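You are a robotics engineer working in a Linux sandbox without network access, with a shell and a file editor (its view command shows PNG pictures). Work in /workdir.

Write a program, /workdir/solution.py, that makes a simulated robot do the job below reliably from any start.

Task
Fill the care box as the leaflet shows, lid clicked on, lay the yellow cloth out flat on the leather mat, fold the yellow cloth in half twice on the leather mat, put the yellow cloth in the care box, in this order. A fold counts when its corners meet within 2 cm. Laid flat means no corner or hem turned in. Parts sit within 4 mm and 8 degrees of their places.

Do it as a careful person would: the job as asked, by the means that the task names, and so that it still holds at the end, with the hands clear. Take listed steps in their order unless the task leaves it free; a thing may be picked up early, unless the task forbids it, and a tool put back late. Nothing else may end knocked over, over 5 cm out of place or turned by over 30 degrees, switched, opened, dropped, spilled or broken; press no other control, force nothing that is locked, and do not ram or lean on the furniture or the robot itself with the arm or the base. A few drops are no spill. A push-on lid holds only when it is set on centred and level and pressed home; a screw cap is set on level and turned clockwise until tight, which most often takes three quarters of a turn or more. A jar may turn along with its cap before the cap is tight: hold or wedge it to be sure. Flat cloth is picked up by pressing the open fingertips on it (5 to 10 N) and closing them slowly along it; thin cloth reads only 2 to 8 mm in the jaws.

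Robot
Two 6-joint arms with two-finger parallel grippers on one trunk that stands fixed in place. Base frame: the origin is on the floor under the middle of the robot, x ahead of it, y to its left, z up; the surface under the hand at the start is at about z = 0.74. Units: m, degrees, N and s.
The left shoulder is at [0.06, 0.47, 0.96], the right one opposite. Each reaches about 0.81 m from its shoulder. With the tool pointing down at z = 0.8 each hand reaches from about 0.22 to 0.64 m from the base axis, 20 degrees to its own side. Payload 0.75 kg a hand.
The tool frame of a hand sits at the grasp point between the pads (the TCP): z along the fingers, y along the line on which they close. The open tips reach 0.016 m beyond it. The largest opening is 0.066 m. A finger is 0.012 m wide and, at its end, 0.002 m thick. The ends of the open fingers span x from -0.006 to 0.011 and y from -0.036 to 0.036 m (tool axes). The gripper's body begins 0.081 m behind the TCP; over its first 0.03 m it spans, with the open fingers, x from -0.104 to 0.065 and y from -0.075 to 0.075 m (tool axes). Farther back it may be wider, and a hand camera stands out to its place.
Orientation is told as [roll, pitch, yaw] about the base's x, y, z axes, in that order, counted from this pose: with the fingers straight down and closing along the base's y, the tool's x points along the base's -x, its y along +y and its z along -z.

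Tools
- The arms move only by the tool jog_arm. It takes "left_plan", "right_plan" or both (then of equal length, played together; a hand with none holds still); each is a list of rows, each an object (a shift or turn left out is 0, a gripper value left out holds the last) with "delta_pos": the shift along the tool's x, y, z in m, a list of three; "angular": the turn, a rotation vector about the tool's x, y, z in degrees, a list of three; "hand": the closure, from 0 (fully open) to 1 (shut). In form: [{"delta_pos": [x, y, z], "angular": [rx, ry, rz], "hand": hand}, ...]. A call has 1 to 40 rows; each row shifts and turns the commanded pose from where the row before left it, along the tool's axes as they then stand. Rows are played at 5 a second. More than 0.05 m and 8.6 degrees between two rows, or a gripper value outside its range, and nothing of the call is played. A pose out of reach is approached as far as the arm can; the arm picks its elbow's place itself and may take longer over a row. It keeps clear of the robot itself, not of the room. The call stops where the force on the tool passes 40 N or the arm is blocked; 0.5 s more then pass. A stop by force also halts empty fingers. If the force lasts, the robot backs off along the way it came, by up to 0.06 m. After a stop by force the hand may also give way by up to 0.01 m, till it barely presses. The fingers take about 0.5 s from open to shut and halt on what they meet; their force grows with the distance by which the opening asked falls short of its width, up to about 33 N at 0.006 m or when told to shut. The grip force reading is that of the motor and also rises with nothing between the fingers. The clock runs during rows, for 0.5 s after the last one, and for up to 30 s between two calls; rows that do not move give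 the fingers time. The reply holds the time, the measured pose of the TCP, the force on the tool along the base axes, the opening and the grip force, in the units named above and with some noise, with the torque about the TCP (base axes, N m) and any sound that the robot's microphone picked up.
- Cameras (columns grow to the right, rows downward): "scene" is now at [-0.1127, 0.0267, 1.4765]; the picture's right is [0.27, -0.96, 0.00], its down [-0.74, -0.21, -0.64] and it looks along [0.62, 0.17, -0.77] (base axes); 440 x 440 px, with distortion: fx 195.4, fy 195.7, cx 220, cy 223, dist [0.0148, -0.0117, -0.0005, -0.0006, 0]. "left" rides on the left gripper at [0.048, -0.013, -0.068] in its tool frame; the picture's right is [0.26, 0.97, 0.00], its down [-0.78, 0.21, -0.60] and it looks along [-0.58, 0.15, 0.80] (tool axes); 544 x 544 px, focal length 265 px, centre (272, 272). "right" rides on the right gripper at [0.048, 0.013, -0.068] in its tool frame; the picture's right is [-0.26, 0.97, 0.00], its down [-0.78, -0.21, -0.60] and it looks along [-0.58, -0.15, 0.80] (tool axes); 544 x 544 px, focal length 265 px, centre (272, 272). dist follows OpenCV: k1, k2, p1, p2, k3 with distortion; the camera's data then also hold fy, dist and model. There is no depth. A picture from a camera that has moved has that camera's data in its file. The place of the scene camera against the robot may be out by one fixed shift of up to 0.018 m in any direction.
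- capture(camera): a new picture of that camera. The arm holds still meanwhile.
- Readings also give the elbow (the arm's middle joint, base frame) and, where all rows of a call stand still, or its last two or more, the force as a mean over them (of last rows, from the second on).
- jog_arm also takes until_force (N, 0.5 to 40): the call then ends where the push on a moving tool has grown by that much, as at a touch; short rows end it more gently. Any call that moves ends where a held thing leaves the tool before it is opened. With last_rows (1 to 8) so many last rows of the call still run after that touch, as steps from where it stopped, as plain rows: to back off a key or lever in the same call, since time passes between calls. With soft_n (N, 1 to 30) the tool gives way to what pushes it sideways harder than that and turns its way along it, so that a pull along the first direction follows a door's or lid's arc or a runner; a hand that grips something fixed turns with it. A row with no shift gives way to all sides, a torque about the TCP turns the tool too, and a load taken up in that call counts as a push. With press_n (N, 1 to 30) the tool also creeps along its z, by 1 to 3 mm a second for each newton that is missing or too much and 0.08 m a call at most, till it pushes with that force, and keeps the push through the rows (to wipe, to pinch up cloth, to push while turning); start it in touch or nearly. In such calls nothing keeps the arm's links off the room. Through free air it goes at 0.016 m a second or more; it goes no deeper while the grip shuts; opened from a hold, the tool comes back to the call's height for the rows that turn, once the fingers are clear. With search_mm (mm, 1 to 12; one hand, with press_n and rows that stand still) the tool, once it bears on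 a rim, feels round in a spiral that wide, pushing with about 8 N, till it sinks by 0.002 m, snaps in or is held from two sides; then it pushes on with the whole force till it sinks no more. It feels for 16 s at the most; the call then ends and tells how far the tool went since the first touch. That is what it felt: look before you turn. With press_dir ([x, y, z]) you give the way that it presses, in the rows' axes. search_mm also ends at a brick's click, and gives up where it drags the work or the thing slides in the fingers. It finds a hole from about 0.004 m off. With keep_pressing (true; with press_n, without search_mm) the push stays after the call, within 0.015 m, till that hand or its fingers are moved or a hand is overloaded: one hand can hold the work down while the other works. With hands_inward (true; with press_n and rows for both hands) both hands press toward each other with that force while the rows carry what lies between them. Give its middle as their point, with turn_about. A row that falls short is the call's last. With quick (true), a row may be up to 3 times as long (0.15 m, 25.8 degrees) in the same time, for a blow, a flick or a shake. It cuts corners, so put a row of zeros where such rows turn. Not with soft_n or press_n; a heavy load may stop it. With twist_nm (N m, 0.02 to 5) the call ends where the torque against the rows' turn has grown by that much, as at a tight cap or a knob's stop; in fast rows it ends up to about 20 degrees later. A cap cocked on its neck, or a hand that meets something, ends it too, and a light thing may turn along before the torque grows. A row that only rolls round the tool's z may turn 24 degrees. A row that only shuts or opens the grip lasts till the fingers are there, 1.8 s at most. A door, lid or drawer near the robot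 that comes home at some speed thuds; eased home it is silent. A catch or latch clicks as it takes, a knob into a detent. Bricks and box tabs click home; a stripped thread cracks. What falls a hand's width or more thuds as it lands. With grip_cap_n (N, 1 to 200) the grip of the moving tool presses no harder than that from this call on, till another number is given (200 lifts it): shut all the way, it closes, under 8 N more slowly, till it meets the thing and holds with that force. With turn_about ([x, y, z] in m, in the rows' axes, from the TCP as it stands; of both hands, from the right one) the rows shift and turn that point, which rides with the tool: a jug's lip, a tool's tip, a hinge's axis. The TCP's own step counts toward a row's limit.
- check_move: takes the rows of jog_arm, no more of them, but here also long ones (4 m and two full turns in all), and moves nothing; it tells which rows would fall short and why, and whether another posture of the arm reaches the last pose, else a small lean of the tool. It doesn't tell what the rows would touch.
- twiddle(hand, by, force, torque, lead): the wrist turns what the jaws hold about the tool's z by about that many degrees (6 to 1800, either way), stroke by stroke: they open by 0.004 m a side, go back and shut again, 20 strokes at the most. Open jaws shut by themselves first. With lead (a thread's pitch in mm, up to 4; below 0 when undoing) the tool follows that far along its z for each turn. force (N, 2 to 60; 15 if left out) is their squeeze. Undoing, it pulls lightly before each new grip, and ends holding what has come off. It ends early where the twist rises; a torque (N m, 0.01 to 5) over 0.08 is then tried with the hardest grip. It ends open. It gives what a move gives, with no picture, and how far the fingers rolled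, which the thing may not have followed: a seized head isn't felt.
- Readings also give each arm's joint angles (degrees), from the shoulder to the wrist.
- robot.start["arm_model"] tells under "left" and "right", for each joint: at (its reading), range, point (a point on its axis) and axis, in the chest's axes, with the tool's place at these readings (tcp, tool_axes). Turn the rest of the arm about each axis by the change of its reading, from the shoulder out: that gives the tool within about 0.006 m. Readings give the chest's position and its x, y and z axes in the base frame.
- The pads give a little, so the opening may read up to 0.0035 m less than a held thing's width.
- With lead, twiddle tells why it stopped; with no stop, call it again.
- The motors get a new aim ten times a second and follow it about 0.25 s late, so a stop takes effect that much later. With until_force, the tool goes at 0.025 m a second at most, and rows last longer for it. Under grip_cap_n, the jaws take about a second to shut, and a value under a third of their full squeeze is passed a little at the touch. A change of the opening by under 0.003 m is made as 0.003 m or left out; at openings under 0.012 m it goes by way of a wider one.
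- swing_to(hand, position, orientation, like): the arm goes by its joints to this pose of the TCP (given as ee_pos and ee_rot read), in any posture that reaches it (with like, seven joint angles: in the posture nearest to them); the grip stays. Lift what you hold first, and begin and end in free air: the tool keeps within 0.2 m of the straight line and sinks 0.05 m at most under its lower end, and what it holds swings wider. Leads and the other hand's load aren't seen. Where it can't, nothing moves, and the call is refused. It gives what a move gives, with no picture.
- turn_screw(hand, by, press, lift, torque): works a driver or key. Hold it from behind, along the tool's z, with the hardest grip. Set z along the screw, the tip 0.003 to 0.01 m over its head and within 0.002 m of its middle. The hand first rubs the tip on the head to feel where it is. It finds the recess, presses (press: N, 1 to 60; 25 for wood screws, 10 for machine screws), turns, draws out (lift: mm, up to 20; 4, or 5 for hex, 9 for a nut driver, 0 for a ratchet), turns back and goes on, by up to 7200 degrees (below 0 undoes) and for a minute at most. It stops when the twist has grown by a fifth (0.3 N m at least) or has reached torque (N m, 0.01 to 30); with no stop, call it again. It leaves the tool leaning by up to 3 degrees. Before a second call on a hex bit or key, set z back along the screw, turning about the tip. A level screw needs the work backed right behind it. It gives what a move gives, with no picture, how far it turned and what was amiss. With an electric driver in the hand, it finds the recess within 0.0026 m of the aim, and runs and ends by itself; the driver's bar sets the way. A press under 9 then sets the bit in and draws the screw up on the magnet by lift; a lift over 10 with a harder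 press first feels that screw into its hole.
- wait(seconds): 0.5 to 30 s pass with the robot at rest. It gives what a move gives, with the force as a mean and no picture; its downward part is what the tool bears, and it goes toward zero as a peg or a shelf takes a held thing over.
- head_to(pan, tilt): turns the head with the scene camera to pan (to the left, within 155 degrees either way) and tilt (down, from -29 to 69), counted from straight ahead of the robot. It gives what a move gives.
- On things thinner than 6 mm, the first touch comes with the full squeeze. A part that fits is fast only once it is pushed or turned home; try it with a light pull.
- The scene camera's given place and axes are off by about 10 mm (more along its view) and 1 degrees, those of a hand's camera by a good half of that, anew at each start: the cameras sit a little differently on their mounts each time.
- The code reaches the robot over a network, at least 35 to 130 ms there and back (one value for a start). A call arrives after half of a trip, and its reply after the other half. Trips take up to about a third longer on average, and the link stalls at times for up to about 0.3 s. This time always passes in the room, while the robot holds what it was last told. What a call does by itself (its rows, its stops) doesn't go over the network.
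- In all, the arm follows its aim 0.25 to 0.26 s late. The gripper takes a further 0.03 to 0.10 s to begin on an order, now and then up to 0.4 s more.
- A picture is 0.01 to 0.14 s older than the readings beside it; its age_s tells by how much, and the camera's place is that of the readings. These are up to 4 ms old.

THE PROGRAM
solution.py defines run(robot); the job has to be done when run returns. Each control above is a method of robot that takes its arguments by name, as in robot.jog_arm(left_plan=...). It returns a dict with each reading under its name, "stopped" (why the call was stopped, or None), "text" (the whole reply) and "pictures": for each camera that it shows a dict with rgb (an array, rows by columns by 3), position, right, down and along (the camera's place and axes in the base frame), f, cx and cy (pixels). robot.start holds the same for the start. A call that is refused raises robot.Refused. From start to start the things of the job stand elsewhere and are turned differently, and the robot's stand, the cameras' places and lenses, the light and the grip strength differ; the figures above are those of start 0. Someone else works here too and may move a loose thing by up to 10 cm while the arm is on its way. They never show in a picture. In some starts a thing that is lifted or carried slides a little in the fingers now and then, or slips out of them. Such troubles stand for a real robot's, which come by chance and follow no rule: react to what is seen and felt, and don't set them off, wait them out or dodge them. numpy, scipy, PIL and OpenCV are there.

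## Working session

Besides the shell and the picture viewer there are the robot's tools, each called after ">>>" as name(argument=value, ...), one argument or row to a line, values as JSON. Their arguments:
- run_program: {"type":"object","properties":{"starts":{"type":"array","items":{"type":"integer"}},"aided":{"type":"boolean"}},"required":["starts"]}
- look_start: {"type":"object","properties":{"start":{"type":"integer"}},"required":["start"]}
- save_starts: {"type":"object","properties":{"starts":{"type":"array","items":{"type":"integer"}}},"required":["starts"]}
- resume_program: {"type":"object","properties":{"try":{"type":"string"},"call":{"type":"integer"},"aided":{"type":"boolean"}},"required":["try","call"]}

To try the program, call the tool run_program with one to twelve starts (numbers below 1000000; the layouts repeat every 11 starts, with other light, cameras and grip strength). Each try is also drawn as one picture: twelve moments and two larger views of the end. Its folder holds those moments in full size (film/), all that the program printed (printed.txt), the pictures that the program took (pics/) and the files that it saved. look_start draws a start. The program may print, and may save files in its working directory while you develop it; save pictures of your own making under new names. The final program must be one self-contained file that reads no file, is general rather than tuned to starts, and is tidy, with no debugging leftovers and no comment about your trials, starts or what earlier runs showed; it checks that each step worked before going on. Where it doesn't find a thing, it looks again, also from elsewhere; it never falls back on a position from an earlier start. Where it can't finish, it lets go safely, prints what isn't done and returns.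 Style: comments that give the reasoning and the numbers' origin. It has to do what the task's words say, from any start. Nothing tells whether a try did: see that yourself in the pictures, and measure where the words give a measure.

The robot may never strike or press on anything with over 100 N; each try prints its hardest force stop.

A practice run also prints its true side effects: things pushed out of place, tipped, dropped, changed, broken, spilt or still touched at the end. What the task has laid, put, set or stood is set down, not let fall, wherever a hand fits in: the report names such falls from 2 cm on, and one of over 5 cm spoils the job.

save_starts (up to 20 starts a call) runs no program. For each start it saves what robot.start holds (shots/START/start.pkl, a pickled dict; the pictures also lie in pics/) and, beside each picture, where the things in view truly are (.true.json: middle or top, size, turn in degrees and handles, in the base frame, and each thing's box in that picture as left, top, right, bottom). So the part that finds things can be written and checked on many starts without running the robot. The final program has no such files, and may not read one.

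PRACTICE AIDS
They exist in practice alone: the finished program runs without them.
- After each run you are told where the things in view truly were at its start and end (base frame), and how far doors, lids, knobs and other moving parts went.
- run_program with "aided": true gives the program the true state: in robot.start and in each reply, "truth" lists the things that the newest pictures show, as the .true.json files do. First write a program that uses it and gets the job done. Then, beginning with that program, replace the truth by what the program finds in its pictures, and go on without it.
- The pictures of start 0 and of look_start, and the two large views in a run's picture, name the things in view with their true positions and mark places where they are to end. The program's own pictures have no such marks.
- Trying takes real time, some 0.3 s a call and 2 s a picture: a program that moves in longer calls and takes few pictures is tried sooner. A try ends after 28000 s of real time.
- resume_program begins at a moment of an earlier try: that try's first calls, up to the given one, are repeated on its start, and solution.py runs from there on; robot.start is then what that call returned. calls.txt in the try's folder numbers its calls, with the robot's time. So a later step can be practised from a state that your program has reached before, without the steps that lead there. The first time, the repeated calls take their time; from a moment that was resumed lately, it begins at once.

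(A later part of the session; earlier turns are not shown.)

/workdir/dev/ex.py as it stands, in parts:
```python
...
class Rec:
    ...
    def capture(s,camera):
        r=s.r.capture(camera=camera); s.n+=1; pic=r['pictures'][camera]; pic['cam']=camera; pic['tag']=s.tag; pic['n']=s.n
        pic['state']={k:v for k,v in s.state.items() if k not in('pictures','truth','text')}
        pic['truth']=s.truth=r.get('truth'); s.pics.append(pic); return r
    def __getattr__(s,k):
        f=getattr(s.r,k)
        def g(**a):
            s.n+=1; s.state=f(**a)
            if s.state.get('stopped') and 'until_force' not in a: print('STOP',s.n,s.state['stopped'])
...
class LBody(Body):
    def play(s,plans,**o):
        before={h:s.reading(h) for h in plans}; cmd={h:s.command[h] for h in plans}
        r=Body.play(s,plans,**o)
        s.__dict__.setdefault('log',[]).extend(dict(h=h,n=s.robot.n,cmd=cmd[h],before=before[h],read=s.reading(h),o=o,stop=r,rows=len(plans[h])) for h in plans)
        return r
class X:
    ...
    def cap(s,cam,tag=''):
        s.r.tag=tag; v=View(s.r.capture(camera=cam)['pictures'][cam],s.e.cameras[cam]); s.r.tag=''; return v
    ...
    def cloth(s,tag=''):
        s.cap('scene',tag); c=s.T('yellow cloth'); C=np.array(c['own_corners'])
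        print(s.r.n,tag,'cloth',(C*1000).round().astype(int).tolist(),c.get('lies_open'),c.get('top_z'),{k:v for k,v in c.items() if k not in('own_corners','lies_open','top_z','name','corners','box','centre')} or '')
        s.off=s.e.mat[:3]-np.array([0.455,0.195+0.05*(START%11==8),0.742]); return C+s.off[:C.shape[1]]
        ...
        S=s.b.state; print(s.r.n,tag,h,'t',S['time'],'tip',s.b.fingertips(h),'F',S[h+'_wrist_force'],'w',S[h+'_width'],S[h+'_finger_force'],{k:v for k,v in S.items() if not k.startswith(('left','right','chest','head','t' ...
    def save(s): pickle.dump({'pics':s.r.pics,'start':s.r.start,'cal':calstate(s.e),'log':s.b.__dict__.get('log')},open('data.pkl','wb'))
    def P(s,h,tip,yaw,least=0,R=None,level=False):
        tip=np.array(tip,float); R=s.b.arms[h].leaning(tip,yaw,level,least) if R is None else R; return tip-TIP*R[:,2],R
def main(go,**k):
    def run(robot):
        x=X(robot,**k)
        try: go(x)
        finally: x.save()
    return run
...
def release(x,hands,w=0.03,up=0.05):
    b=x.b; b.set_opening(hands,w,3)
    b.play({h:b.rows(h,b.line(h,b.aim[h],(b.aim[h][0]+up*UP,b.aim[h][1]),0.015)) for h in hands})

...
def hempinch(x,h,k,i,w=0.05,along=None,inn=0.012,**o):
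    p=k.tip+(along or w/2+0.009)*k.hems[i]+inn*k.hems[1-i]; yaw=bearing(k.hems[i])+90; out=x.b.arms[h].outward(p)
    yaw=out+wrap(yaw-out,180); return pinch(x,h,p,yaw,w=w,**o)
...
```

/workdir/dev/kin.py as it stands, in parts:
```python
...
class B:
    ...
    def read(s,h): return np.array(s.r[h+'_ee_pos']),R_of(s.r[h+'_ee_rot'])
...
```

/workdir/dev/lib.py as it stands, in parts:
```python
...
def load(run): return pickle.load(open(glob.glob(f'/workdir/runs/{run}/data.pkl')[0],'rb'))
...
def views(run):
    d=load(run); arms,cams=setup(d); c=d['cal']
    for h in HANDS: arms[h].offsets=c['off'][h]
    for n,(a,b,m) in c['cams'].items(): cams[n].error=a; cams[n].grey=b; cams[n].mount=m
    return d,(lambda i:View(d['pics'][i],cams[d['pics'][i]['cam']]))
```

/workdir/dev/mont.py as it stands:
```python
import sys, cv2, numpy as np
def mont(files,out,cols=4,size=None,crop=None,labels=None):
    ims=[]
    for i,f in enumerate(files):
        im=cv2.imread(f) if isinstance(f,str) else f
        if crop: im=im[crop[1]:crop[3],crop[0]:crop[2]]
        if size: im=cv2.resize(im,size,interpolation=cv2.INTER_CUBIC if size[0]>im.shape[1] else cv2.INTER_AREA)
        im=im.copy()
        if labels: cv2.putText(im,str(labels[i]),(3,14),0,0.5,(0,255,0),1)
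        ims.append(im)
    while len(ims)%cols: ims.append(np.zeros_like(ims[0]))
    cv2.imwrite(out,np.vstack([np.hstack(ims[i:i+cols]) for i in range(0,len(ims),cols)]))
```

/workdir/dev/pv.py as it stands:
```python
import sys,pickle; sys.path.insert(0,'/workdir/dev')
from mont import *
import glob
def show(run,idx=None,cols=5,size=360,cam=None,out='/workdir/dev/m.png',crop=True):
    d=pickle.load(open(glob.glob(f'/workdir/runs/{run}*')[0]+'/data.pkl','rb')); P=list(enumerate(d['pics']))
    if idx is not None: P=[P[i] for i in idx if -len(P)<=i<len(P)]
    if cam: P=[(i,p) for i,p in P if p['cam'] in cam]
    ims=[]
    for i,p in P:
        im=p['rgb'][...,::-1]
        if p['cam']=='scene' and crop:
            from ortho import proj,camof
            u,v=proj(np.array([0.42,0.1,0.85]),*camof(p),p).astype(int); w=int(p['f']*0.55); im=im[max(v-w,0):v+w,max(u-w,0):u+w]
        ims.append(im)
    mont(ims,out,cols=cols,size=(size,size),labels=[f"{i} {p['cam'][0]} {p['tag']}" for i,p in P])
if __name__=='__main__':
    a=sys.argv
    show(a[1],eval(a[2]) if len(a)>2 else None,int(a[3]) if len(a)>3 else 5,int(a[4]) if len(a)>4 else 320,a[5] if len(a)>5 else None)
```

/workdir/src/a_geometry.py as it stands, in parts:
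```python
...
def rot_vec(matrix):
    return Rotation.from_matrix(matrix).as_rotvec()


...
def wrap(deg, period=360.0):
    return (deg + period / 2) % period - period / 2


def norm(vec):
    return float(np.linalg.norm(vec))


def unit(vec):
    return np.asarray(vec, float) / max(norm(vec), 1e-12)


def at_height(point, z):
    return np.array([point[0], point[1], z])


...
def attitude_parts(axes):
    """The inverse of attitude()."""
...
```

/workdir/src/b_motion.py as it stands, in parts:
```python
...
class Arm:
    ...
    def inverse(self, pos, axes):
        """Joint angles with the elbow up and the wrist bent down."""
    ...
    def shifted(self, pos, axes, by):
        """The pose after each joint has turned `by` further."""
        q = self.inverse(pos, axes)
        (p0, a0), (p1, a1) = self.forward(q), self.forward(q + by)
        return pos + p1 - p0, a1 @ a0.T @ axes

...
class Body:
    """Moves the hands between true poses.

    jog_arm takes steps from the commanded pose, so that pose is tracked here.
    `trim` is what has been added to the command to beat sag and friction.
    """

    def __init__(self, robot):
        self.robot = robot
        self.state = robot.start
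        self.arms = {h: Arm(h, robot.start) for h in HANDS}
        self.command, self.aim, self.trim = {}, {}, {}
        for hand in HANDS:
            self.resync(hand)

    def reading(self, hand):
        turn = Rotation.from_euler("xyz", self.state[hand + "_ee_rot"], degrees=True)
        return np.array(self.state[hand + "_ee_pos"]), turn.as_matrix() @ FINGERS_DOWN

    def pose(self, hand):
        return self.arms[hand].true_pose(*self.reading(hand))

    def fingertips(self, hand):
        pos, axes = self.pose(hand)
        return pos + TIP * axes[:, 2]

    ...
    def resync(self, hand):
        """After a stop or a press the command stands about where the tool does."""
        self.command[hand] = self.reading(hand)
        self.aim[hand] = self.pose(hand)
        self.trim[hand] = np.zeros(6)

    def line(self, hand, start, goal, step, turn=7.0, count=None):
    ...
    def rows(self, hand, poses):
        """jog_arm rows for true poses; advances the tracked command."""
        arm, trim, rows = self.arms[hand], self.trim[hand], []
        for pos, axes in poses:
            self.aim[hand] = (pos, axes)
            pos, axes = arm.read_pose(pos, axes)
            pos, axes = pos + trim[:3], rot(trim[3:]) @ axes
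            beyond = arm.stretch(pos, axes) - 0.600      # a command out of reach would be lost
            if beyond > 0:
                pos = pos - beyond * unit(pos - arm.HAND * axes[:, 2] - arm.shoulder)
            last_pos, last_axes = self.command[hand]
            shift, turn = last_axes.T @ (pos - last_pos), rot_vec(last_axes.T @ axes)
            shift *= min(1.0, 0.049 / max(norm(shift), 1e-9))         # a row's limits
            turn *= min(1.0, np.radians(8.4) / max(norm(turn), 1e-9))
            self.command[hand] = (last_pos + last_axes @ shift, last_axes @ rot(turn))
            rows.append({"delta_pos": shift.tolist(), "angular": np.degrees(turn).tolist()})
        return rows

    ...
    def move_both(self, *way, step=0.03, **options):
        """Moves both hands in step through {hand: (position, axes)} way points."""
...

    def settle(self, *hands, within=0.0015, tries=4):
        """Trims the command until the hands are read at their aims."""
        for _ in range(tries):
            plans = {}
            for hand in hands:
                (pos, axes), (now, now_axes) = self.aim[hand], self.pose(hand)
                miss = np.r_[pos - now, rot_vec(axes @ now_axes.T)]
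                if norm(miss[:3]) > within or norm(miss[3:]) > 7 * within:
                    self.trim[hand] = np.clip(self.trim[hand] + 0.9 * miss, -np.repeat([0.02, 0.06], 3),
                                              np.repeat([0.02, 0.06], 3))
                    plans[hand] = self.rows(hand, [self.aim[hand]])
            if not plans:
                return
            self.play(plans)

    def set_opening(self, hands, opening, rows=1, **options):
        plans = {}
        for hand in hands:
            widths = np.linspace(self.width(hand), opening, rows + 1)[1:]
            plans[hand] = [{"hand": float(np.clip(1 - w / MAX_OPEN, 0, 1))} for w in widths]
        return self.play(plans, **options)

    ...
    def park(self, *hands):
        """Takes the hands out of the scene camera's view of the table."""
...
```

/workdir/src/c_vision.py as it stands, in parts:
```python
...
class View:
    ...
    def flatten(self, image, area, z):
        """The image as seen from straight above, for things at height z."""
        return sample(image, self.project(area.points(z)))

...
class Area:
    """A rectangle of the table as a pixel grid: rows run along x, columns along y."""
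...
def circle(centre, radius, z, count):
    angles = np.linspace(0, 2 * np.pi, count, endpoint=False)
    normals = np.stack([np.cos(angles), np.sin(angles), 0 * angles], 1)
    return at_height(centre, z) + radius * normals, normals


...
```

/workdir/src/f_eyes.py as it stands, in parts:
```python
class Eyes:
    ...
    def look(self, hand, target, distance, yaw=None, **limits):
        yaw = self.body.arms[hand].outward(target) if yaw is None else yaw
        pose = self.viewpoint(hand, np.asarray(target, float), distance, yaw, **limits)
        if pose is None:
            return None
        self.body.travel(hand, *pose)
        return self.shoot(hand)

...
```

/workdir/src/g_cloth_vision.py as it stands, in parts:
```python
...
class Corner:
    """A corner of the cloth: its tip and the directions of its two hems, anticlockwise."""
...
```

View /workdir/dev/m.png

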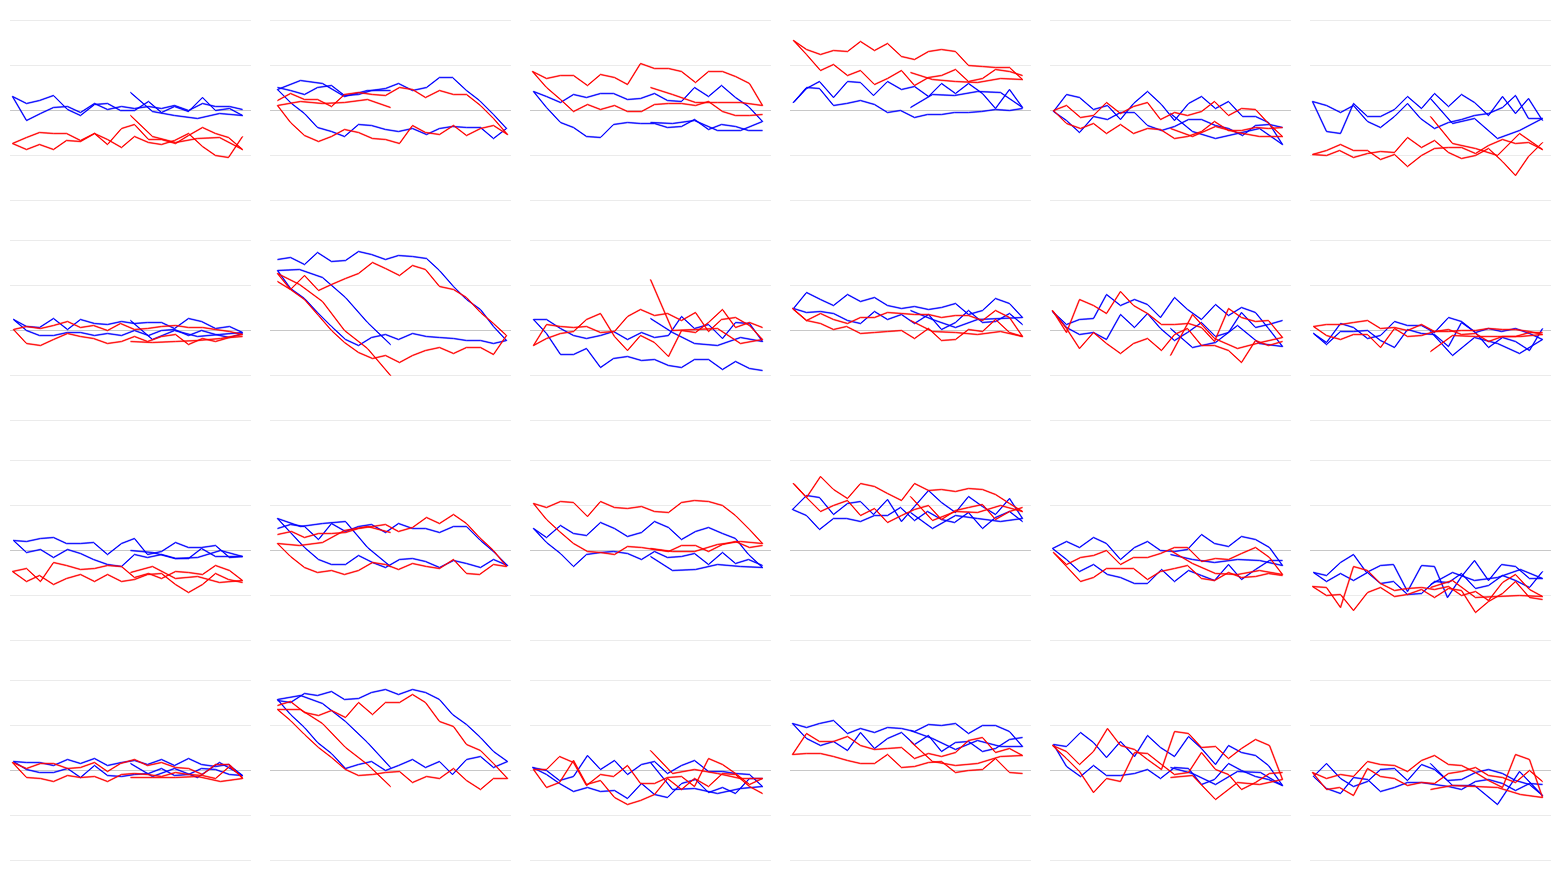

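```bash
cd /workdir; python3 - <<'EOF'
p='src/b_motion.py'; s=open(p).read()
s=s.replace('''    jog_arm takes steps from the commanded pose, so that pose is tracked here.
    `trim` is what has been added to the command to beat sag and friction.
''','''    jog_arm takes steps from the commanded pose, so that pose is tracked here.
    Each joint's command leads the way it goes by its friction (`lead`, -1 to 1),
    and carries a `trim` for what the readings show to be left over.
''')
s=s.replace("self.command, self.aim, self.trim = {}, {}, {}","self.command, self.aim, self.trim, self.lead, self.angles = {}, {}, {}, {}, {}")
s=s.replace("""        self.trim[hand] = np.zeros(6)
""","""        self.angles[hand] = self.arms[hand].inverse(*self.reading(hand))
        self.trim[hand], self.lead[hand] = np.zeros(6), np.zeros(6)
""")
s=s.replace("""            pos, axes = pos + trim[:3], rot(trim[3:]) @ axes
""","""            angles = arm.inverse(pos, axes) + trim
            self.lead[hand] = np.clip(self.lead[hand] + wrap(angles - self.angles[hand]) / 0.2, -1, 1)
            self.angles[hand] = angles
            # The shoulder's friction and sag grow with the load, so with the reach.
            out = norm((pos - arm.shoulder)[:2])
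            friction = np.array([0.08, 0.1 + 1.1 * out, 0.2, 0.15, 0.15, 0.05])
            sag = np.array([0, max(2.4 * out - 0.55, 0), 0, 0, 0, 0])
            pos, axes = arm.shifted(pos, axes, trim + self.lead[hand] * friction - sag)
""")
a=s.index("    def settle"); z=s.index("    def set_opening")
s=s[:a]+'''    def settle(self, *hands, within=0.0015, tries=4):
        """Trims the command until the hands are read at their aims."""
        for _ in range(tries):
            plans = {}
            for hand in hands:
                arm, (pos, axes), (now, now_axes) = self.arms[hand], self.aim[hand], self.pose(hand)
                if norm(pos - now) > within or norm(rot_vec(axes @ now_axes.T)) > 7 * within:
                    miss = wrap(arm.inverse(pos, axes) - arm.inverse(now, now_axes))
                    self.trim[hand] = np.clip(self.trim[hand] + 0.8 * miss, -4, 4)
                    plans[hand] = self.rows(hand, [self.aim[hand]])
            if not plans:
                return
            self.play(plans)

'''+s[z:]
open(p,'w').write(s)
p='dev/ex.py'; s=open(p).read()
s=s.replace("        return r\nclass X:","""        return r
    def settle(s,*hands,**k):
        n=s.robot.n; m0=[s.aim[h][0]-s.pose(h)[0] for h in hands]; Body.settle(s,*hands,**k)
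        s.__dict__.setdefault('slog',[]).extend((h,s.robot.n-n,m,s.aim[h][0]-s.pose(h)[0],k) for h,m in zip(hands,m0))
class X:""").replace("'log':s.b.__dict__.get('log')","'log':s.b.__dict__.get('log'),'slog':s.b.__dict__.get('slog')")
s+='''
def mk(C,i):
    """corner object from true corners"""
    t=at_height(C[i],0.743); return Corner(t,[unit(at_height(C[(i+d)%4]-C[i],0)) for d in(1,-1)],[.3,.3])
def top(x,tag,c=(0.41,0.19),dist=0.42):
    x.b.park('right'); x.r.tag=tag; v=x.e.look('left',at_height(c,0.74),dist,yaw=0,tilt=-8); x.r.tag=''; return v
'''
open(p,'w').write(s)
EOF
cat > solution.py <<'EOF'
import sys; sys.path.insert(0,'/workdir/dev')
from ex import *
def go(x):
    b,e=x.b,x.e; C=x.cloth('start')
    ok=[hempinch(x,'left',mk(C,3),1,w=0.05,press=7,zt=0.743),hempinch(x,'right',mk(C,2),0,w=0.05,press=7,zt=0.743)]
    if not all(ok): return
    p0={h:b.fingertips(h) for h in HANDS}; way=[]
    for t in np.linspace(0,1,11)[1:]:
        g={}
        for h,src,dst in(('left',3,0),('right',2,1)):
            p1=p0[h]+at_height(C[dst]-C[src],0)+[-0.012,0,0.008]; p=p0[h]+(p1-p0[h])*(1-np.cos(np.pi*t))/2+0.09*np.sin(np.pi*t)*UP
            g[h]=x.P(h,p,0)
        way.append(g)
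    b.move_both(*way[:5],step=0.02); x.cloth('mid'); b.move_both(*way[5:],step=0.02); b.settle(*HANDS,within=0.002); x.cloth('far'); x.cap('left'); x.cap('right')
    print([attitude_parts(b.pose(h)[1])[1] for h in HANDS])
    release(x,HANDS,0.05); top(x,'top'); b.park(); x.cloth('fold')
run=main(go)
EOF
```

```text
(no output)
```

>>> resume_program(
  try="021_start0",
  call=150,
  aided=true,
)

```text
start 0: the program ran to its end; ended at 251 s after 35 calls; force stops 0; side effects: none; picture: runs/024_start0/film.png
truly, at the start (base frame, m): care box middle [0.435, 0.39, 0.753], turned -28.0 degrees; polish tin middle [0.567, -0.036, 0.759], turned -91.0 degrees; polish brush middle [0.638, -0.175, 0.757], turned 77.0 degrees; polish tin lid middle [0.513, -0.116, 0.745], turned -83.0 degrees; yellow cloth middle [0.389, -0.132, 0.758], its own corners [[0.358, -0.022, 0.741], [0.364, -0.124, 0.741], [0.49, -0.228, 0.741], [0.319, -0.151, 0.741]], 24% lying open; leather mat top [0.455, 0.195, 0.742], turned -90.0 degrees; care box top [0.418, 0.357, 0.747], turned -28.0 degrees; long candle arm middle [0.31, -0.595, 0.769], turned -90.0 degrees; candlestick foot middle [0.49, -0.595, 0.819], turned -90.0 degrees; drip pan middle [0.41, -0.355, 0.745], turned -90.0 degrees; drip pan middle [0.315, -0.355, 0.745], turned -90.0 degrees
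truly, at the end (base frame, m): care box middle [0.452, 0.504, 0.751], turned -89.0 degrees; polish tin middle [0.57, -0.039, 0.759], turned -91.0 degrees; polish brush middle [0.638, -0.175, 0.757], turned 77.0 degrees; polish tin lid middle [0.513, -0.116, 0.745], turned -83.0 degrees; yellow cloth middle [0.524, 0.216, 0.746], its own corners [[0.556, 0.362, 0.743], [0.563, 0.072, 0.743], [0.534, 0.114, 0.751], [0.522, 0.324, 0.747]], 42% lying open; leather mat top [0.455, 0.195, 0.742], turned -90.0 degrees; care box top [0.415, 0.504, 0.745], turned -89.0 degrees; drip pan middle [0.315, -0.355, 0.745], turned -90.0 degrees; flat offcut middle [0.265, 0.752, 0.888], turned -173.0 degrees; drip pan middle [0.41, -0.355, 0.745], turned -90.0 degrees; long candle arm middle [0.31, -0.595, 0.769], turned -90.0 degrees; drip pan middle [0.315, -0.26, 0.745], turned -90.0 degrees; drip pan middle [0.41, -0.26, 0.745], turned -90.0 degrees; drip pan middle [0.5, -0.307, 0.745], turned -90.0 degrees; candlestick foot middle [0.49, -0.595, 0.819], turned -90.0 degrees; short candle arm middle [0.585, -0.32, 0.767], turned -90.0 degrees
1 start cloth [[543, 348, 743], [559, 60, 743], [290, 30, 743], [257, 308, 746]] 0.91 0.757 
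9  l tilt 0 roll 0.2>0.3 [2 0 1] F 12.8 W 0.0092
17  r tilt 7 roll -1.0>-1.4 [2 5 0] F 9.1 W 0.0077
19 mid cloth [[549, 347, 743], [555, 59, 743], [401, 83, 803], [393, 298, 816]] 0.52 0.846 
25 far cloth [[555, 347, 743], [557, 58, 743], [537, 108, 745], [532, 307, 744]] 0.41 0.782 
[np.float64(0.1076140431104668), np.float64(57.62641720832667)]
35 fold cloth [[556, 362, 743], [563, 72, 743], [534, 114, 751], [522, 324, 747]] 0.42 0.773
```

```bash
cd /workdir; python3 dev/pv.py 024_start0 'range(1,6)' 5 384; cd dev; python3 -c "
from lib import *
for l in load('024_start0')['slog']: print(l[0],l[1],(1000*l[2]).round(1),(1000*l[3]).round(1))"
```

```text
left 3 [ 1.6 -1.2 -1.7] [-1.3  0.4  0.3]
right 3 [-5.2  0.2 -4.4] [-0.1  0.3  0.5]
left 4 [10.5  6.9 -8.2] [1.1 2.9 1.1]
right 4 [ 10.6  -0.8 -19.7] [-0.1  0.1  0.1]
```

View /workdir/dev/m.png

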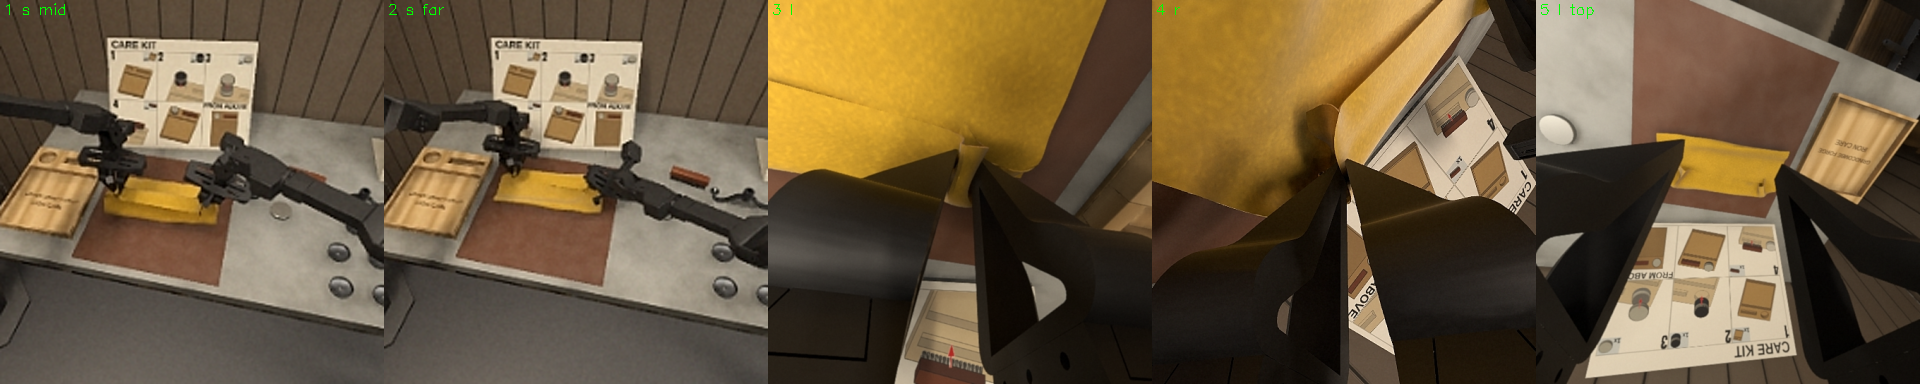

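```bash
cd /workdir/dev; cat > ov.py <<'EOF'
from lib import *
def ov(run,I,lo=(0.24,-0.01),hi=(0.64,0.41),cell=0.0008,cols=4,z=0.745):
    d,V=views(run); A=Area(lo,hi,cell); ims=[]
    if isinstance(I,str): I=[i for i,p in enumerate(d['pics']) if p['tag'].startswith(I) and p['cam']!='scene']
    for i in I:
        v=V(i); im=np.clip(v.flatten(v.rgb,A,z),0,255).astype(np.uint8)[...,::-1].copy()
        tr=v.picture.get('truth') or []
        for o in tr:
            if o['name']=='yellow cloth':
                off=d['cal']['mat'][:2]-[0.455,0.195+0.05*(int(run.split('start')[1])%11==8)]
                for c,col in zip(o['own_corners'],((0,0,255),(255,0,0),(0,160,0),(255,0,255))):
                    r=((np.array(c[:2])+off-A.low)/A.cell).astype(int); cv2.circle(im,(r[1],r[0]),3,col,1)
        ims.append(im[::-1,::-1])
    mont(ims,'/workdir/dev/m.png',min(cols,len(ims)),labels=[f"{i} {d['pics'][i]['tag']}" for i in I])
if __name__=='__main__':
    a=sys.argv; ov(a[1],eval(a[2]),**(eval('dict(%s)'%a[3]) if len(a)>3 else {}))
EOF
python3 ov.py 024_start0 '[5]' 'lo=(0.42,0.02),hi=(0.6,0.4),cell=0.0004'
```

```text
(no output)
```

View /workdir/dev/m.png

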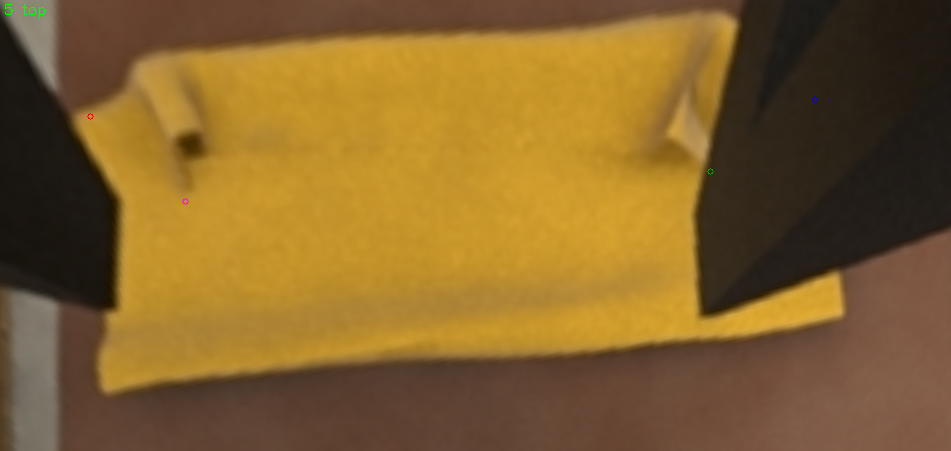

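```bash
cd /workdir; ls; ls src dev runs; wc -l src/*.py dev/*.py; cat src/a_geometry.py src/b_motion.py
```

```text
dev
pics
runs
shots
solution.py
src
start0
dev:
__pycache__
base.py
boxgeo.py
cal
cal_edges.pkl
ex.py
fing.py
fit1.py
fit2.py
fit3.py
ik2.py
kin.py
lib.py
m.png
m2.png
m3.png
mont.py
ortho.py
ov.py
pv.py
sag.py
t_c.py
t_cal.py
t_cal2.py
t_cal3.py
t_f.py
t_o.py
t_s.py
t_x.py

runs:
002_start1
003_start0
004_start1
004_start12
004_start4
005_start12
006_start12
007_start12
008_start12
009_start12
010_start0
010_start10
010_start13
010_start5
010_start7
010_start8
011_start0
011_start8
012_start0
013_start0
014_start0
015_start0
016_start0
017_start0
018_start0
019_start0
020_start0
021_start0
022_start0
023_start3
023_start7
024_start0

src:
a_geometry.py
b_motion.py
c_vision.py
d_things.py
e_survey.py
f_eyes.py
g_cloth_vision.py
   82 src/a_geometry.py
  247 src/b_motion.py
  228 src/c_vision.py
   87 src/d_things.py
  113 src/e_survey.py
   98 src/f_eyes.py
   70 src/g_cloth_vision.py
   63 dev/base.py
   13 dev/boxgeo.py
  106 dev/ex.py
   46 dev/fing.py
   73 dev/fit1.py
   46 dev/fit2.py
   19 dev/fit3.py
   14 dev/ik2.py
  120 dev/kin.py
   23 dev/lib.py
   12 dev/mont.py
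   14 dev/ortho.py
   16 dev/ov.py
   18 dev/pv.py
   19 dev/sag.py
   13 dev/t_c.py
   23 dev/t_cal.py
   33 dev/t_cal2.py
   38 dev/t_cal3.py
    9 dev/t_f.py
   10 dev/t_o.py
   19 dev/t_s.py
   10 dev/t_x.py
 1682 total
import cv2
import numpy as np
from scipy import ndimage
from scipy.optimize import least_squares
from scipy.spatial.transform import Rotation

# ----------------------------------------------------------------------------
# Geometry helpers.  Lengths are metres, angles degrees unless a name says rad.
# ----------------------------------------------------------------------------
UP = np.array([0.0, 0.0, 1.0])
FINGERS_DOWN = np.diag([-1.0, 1.0, -1.0])      # tool axes at roll, pitch, yaw = 0
HANDS = ("left", "right")
TIP = 0.016                                    # fingertips beyond the TCP
MAX_OPEN = 0.066


class Trouble(Exception):
    """A step cannot be finished."""


def rot(vec_rad):
    """Rotation matrix of a rotation vector."""
    x, y, z = vec_rad
    angle = np.sqrt(x * x + y * y + z * z)
    if angle < 1e-12:
        return np.eye(3)
    k = np.array([[0, -z, y], [z, 0, -x], [-y, x, 0]]) / angle
    return np.eye(3) + np.sin(angle) * k + (1 - np.cos(angle)) * k @ k


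def rot_vec(matrix):
    return Rotation.from_matrix(matrix).as_rotvec()


def about_z(deg):
    c, s = np.cos(np.radians(deg)), np.sin(np.radians(deg))
    return np.array([[c, -s, 0], [s, c, 0], [0, 0, 1.0]])


def about_y(deg):
    c, s = np.cos(np.radians(deg)), np.sin(np.radians(deg))
    return np.array([[c, 0, s], [0, 1.0, 0], [-s, 0, c]])


def heading(deg):
    """Level unit vector."""
    return about_z(deg)[:, 0]


def bearing(vec):
    return np.degrees(np.arctan2(vec[1], vec[0]))


def wrap(deg, period=360.0):
    return (deg + period / 2) % period - period / 2


def norm(vec):
    return float(np.linalg.norm(vec))


def unit(vec):
    return np.asarray(vec, float) / max(norm(vec), 1e-12)


def at_height(point, z):
    return np.array([point[0], point[1], z])


def attitude(yaw, tilt=0.0, toward=0.0):
    """Tool axes: turned by yaw, then leant so that the fingers point `toward`."""
    return about_z(toward) @ about_y(-tilt) @ about_z(yaw - toward) @ FINGERS_DOWN


def attitude_parts(axes):
    """The inverse of attitude()."""
    tilt = np.degrees(np.arccos(np.clip(-axes[2, 2], -1, 1)))
    toward = bearing(axes[:, 2])
    upright = about_z(toward) @ about_y(tilt) @ about_z(-toward) @ axes
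    return bearing(-upright[:, 0]), tilt, toward


# ----------------------------------------------------------------------------
# Arms
# ----------------------------------------------------------------------------
CLEAR_Z = 0.86       # the TCP, and a part that it holds, pass over all that lies about
PARKED = {"left": np.array([0.33, 0.47, 1.08]), "right": np.array([0.33, -0.42, 1.08])}


class Arm:
    """Closed-form model of one arm, and its true pose against the read one.

    The link sizes are those of robot.start["arm_model"].  The true joint angles
    differ from the read ones by an offset each, and the fingers sit a little off
    the TCP; `offsets` holds these nine numbers, which are fitted to pictures.
    """

    UPPER, UPPER_SKEW = np.hypot(0.06, 0.3), np.degrees(np.arctan2(0.06, 0.3))
    FORE, HAND = 0.3, 0.2
    REACH = 0.588        # shoulder to wrist; straight is 0.606, where the arm is limp

    def __init__(self, side, start):
        self.side = side
        self.sign = -1.0 if side == "left" else 1.0      # the arms mirror each other
        self.shoulder = np.add(start["arm_model"][side]["point"][1], start["chest position"]).round(3)
        self.offsets = np.zeros(9)

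    def forward(self, q):
        base = about_z(self.sign * q[0])
        fore = base @ about_y(q[1] + q[2])
        axes = fore @ about_z(self.sign * q[3]) @ about_y(q[4]) @ about_z(self.sign * q[5])
        elbow = self.shoulder + self.UPPER * (base @ about_y(q[1] + self.UPPER_SKEW))[:, 2]
        return elbow + self.FORE * fore[:, 2] + self.HAND * axes[:, 2], axes

    def stretch(self, pos, axes):
        """Distance from the shoulder to the wrist."""
        return norm(pos - self.HAND * axes[:, 2] - self.shoulder)

    def inverse(self, pos, axes):
        """Joint angles with the elbow up and the wrist bent down."""
        wrist = pos - self.HAND * axes[:, 2] - self.shoulder
        a, b = self.UPPER, self.FORE
        bend = np.arccos(np.clip((wrist @ wrist - a * a - b * b) / (2 * a * b), -1, 1))
        upper = np.degrees(np.arctan2(np.hypot(wrist[0], wrist[1]), wrist[2])
                           - np.arctan2(b * np.sin(bend), a + b * np.cos(bend)))
        bend = np.degrees(bend)
        m = (about_z(bearing(wrist)) @ about_y(upper + bend)).T @ axes
        return np.array([self.sign * bearing(wrist), upper - self.UPPER_SKEW, bend + self.UPPER_SKEW,
                         self.sign * bearing(m[:, 2]), np.degrees(np.arccos(np.clip(m[2, 2], -1, 1))),
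                         self.sign * bearing([-m[2, 0], m[2, 1]])])

    def shifted(self, pos, axes, by):
        """The pose after each joint has turned `by` further."""
        q = self.inverse(pos, axes)
        (p0, a0), (p1, a1) = self.forward(q), self.forward(q + by)
        return pos + p1 - p0, a1 @ a0.T @ axes

    def true_pose(self, pos, axes):
        pos, axes = self.shifted(pos, axes, self.offsets[:6])
        return pos + axes @ self.offsets[6:], axes

    def read_pose(self, pos, axes):
        return self.shifted(pos - axes @ self.offsets[6:], axes, -self.offsets[:6])

    def outward(self, pos):
        """Bearing of a place from the shoulder."""
        return bearing(np.asarray(pos)[:2] - self.shoulder[:2])

    def reaches(self, pos, axes):
        """Within reach, with some degrees to spare at each wrist joint."""
        q = self.inverse(pos, axes)
        return (0.2 < self.stretch(pos, axes) <= self.REACH and 15 < q[4] < 120
                and abs(q[3]) < 70 and abs(q[5]) < 168)

    def leaning(self, tip, yaw, level=False, least=0.0, most=70.0):
        """The most upright tool axes that bring the fingertips to `tip`.

        With `level` the hand leans about its closing line only, so that both
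        fingertips are equally high.
        """
        toward = self.outward(tip)
        if level:
            toward = yaw if abs(wrap(yaw - toward)) <= 90 else yaw + 180
        for tilt in np.arange(least, most + 0.1, 1.0):
            axes = attitude(yaw, tilt, toward)
            if self.stretch(tip - TIP * axes[:, 2], axes) <= self.REACH:
                break
        return axes


class Body:
    """Moves the hands between true poses.

    jog_arm takes steps from the commanded pose, so that pose is tracked here.
    Each joint's command leads the way it goes by its friction (`lead`, -1 to 1),
    and carries a `trim` for what the readings show to be left over.
    """

    def __init__(self, robot):
        self.robot = robot
        self.state = robot.start
        self.arms = {h: Arm(h, robot.start) for h in HANDS}
        self.command, self.aim, self.trim, self.lead, self.angles = {}, {}, {}, {}, {}
        for hand in HANDS:
            self.resync(hand)

    def reading(self, hand):
        turn = Rotation.from_euler("xyz", self.state[hand + "_ee_rot"], degrees=True)
        return np.array(self.state[hand + "_ee_pos"]), turn.as_matrix() @ FINGERS_DOWN

    def pose(self, hand):
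        return self.arms[hand].true_pose(*self.reading(hand))

    def fingertips(self, hand):
        pos, axes = self.pose(hand)
        return pos + TIP * axes[:, 2]

    def width(self, hand):
        return self.state[hand + "_width"]

    def resync(self, hand):
        """After a stop or a press the command stands about where the tool does."""
        self.command[hand] = self.reading(hand)
        self.aim[hand] = self.pose(hand)
        self.angles[hand] = self.arms[hand].inverse(*self.reading(hand))
        self.trim[hand], self.lead[hand] = np.zeros(6), np.zeros(6)

    def line(self, hand, start, goal, step, turn=7.0, count=None):
        """Poses along a straight line; the roll goes the way the wrist can turn."""
        arm, ends = self.arms[hand], []
        for pos, axes in (start, goal):
            yaw, tilt, toward = attitude_parts(axes)
            out = arm.outward(pos - arm.HAND * axes[:, 2])
            ends.append(np.r_[pos, out + wrap(yaw - out), tilt * heading(toward)[:2]])
        gap = ends[1] - ends[0]
        count = count or int(np.ceil(max(norm(gap[:3]) / step, norm(gap[3:]) / turn, 1)))
        points = [ends[0] + gap * k / count for k in range(1, count + 1)]
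        return [(v[:3], attitude(v[3], norm(v[4:]), bearing(v[4:]))) for v in points]

    def rows(self, hand, poses):
        """jog_arm rows for true poses; advances the tracked command."""
        arm, trim, rows = self.arms[hand], self.trim[hand], []
        for pos, axes in poses:
            self.aim[hand] = (pos, axes)
            pos, axes = arm.read_pose(pos, axes)
            angles = arm.inverse(pos, axes) + trim
            self.lead[hand] = np.clip(self.lead[hand] + wrap(angles - self.angles[hand]) / 0.2, -1, 1)
            self.angles[hand] = angles
            # The shoulder's friction and sag grow with the load, so with the reach.
            out = norm((pos - arm.shoulder)[:2])
            friction = np.array([0.08, 0.1 + 1.1 * out, 0.2, 0.15, 0.15, 0.05])
            sag = np.array([0, max(2.4 * out - 0.55, 0), 0, 0, 0, 0])
            pos, axes = arm.shifted(pos, axes, trim + self.lead[hand] * friction - sag)
            beyond = arm.stretch(pos, axes) - 0.600      # a command out of reach would be lost
            if beyond > 0:
                pos = pos - beyond * unit(pos - arm.HAND * axes[:, 2] - arm.shoulder)
            last_pos, last_axes = self.command[hand]
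            shift, turn = last_axes.T @ (pos - last_pos), rot_vec(last_axes.T @ axes)
            shift *= min(1.0, 0.049 / max(norm(shift), 1e-9))         # a row's limits
            turn *= min(1.0, np.radians(8.4) / max(norm(turn), 1e-9))
            self.command[hand] = (last_pos + last_axes @ shift, last_axes @ rot(turn))
            rows.append({"delta_pos": shift.tolist(), "angular": np.degrees(turn).tolist()})
        return rows

    def play(self, plans, **options):
        """Plays rows for one or both hands.  Returns why it was stopped, if it was."""
        count = max(len(rows) for rows in plans.values())
        for first in range(0, count, 40):
            size = min(40, count - first)
            call = {h + "_plan": (rows[first:first + size] + [{}] * size)[:size] for h, rows in plans.items()}
            self.state = self.robot.jog_arm(**call, **options)
            if self.state["stopped"]:
                break
        for hand in plans:
            lost = norm(self.command[hand][0] - self.reading(hand)[0]) > 0.04
            if self.state["stopped"] or "press_n" in options or lost:
                self.resync(hand)
        return self.state["stopped"]

    def move(self, hand, *way, step=0.04, opening=None, **options):
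        """Moves one hand through (position, axes) way points."""
        poses = []
        for pos, axes in way:
            start = poses[-1] if poses else self.aim[hand]
            poses += self.line(hand, start, (np.asarray(pos, float), axes), step)
        rows = self.rows(hand, poses)
        if opening is not None:
            rows[0]["hand"] = 1 - opening / MAX_OPEN
        return self.play({hand: rows}, **options)

    def shift(self, hand, by, **options):
        pos, axes = self.aim[hand]
        return self.move(hand, (pos + by, axes), **options)

    def move_both(self, *way, step=0.03, **options):
        """Moves both hands in step through {hand: (position, axes)} way points."""
        poses, last = {h: [] for h in HANDS}, dict(self.aim)
        for goal in way:
            goal = {h: (np.asarray(goal[h][0], float), goal[h][1]) for h in HANDS}
            count = max(len(self.line(h, last[h], goal[h], step)) for h in HANDS)
            for hand in HANDS:
                poses[hand] += self.line(hand, last[hand], goal[hand], step, count=count)
            last = goal
        return self.play({h: self.rows(h, poses[h]) for h in HANDS}, **options)

    def settle(self, *hands, within=0.0015, tries=4):
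        """Trims the command until the hands are read at their aims."""
        for _ in range(tries):
            plans = {}
            for hand in hands:
                arm, (pos, axes), (now, now_axes) = self.arms[hand], self.aim[hand], self.pose(hand)
                if norm(pos - now) > within or norm(rot_vec(axes @ now_axes.T)) > 7 * within:
                    miss = wrap(arm.inverse(pos, axes) - arm.inverse(now, now_axes))
                    self.trim[hand] = np.clip(self.trim[hand] + 0.8 * miss, -4, 4)
                    plans[hand] = self.rows(hand, [self.aim[hand]])
            if not plans:
                return
            self.play(plans)

    def set_opening(self, hands, opening, rows=1, **options):
        plans = {}
        for hand in hands:
            widths = np.linspace(self.width(hand), opening, rows + 1)[1:]
            plans[hand] = [{"hand": float(np.clip(1 - w / MAX_OPEN, 0, 1))} for w in widths]
        return self.play(plans, **options)

    def travel(self, hand, pos, axes, **options):
        """Goes to a pose by way of a height that clears everything on the table."""
        (now, now_axes), way = self.aim[hand], []
        if norm((pos - now)[:2]) > 0.03 or norm(rot_vec(now_axes.T @ axes)) > 0.3:
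            if now[2] < CLEAR_Z - 0.01:
                way.append((at_height(now, CLEAR_Z), now_axes))
            if pos[2] < CLEAR_Z - 0.01:
                way.append((at_height(pos, CLEAR_Z), axes))
        return self.move(hand, *way, (pos, axes), **options)

    def park(self, *hands):
        """Takes the hands out of the scene camera's view of the table."""
        plans = {}
        for hand in hands or HANDS:
            (now, now_axes), goal = self.aim[hand], (PARKED[hand], attitude(0))
            if norm(now - goal[0]) > 0.03:
                above = (at_height(now, max(now[2], CLEAR_Z + 0.04)), now_axes)
                plans[hand] = self.rows(hand, self.line(hand, self.aim[hand], above, 0.04)
                                        + self.line(hand, above, goal, 0.045))
        if plans:
            self.play(plans)
```

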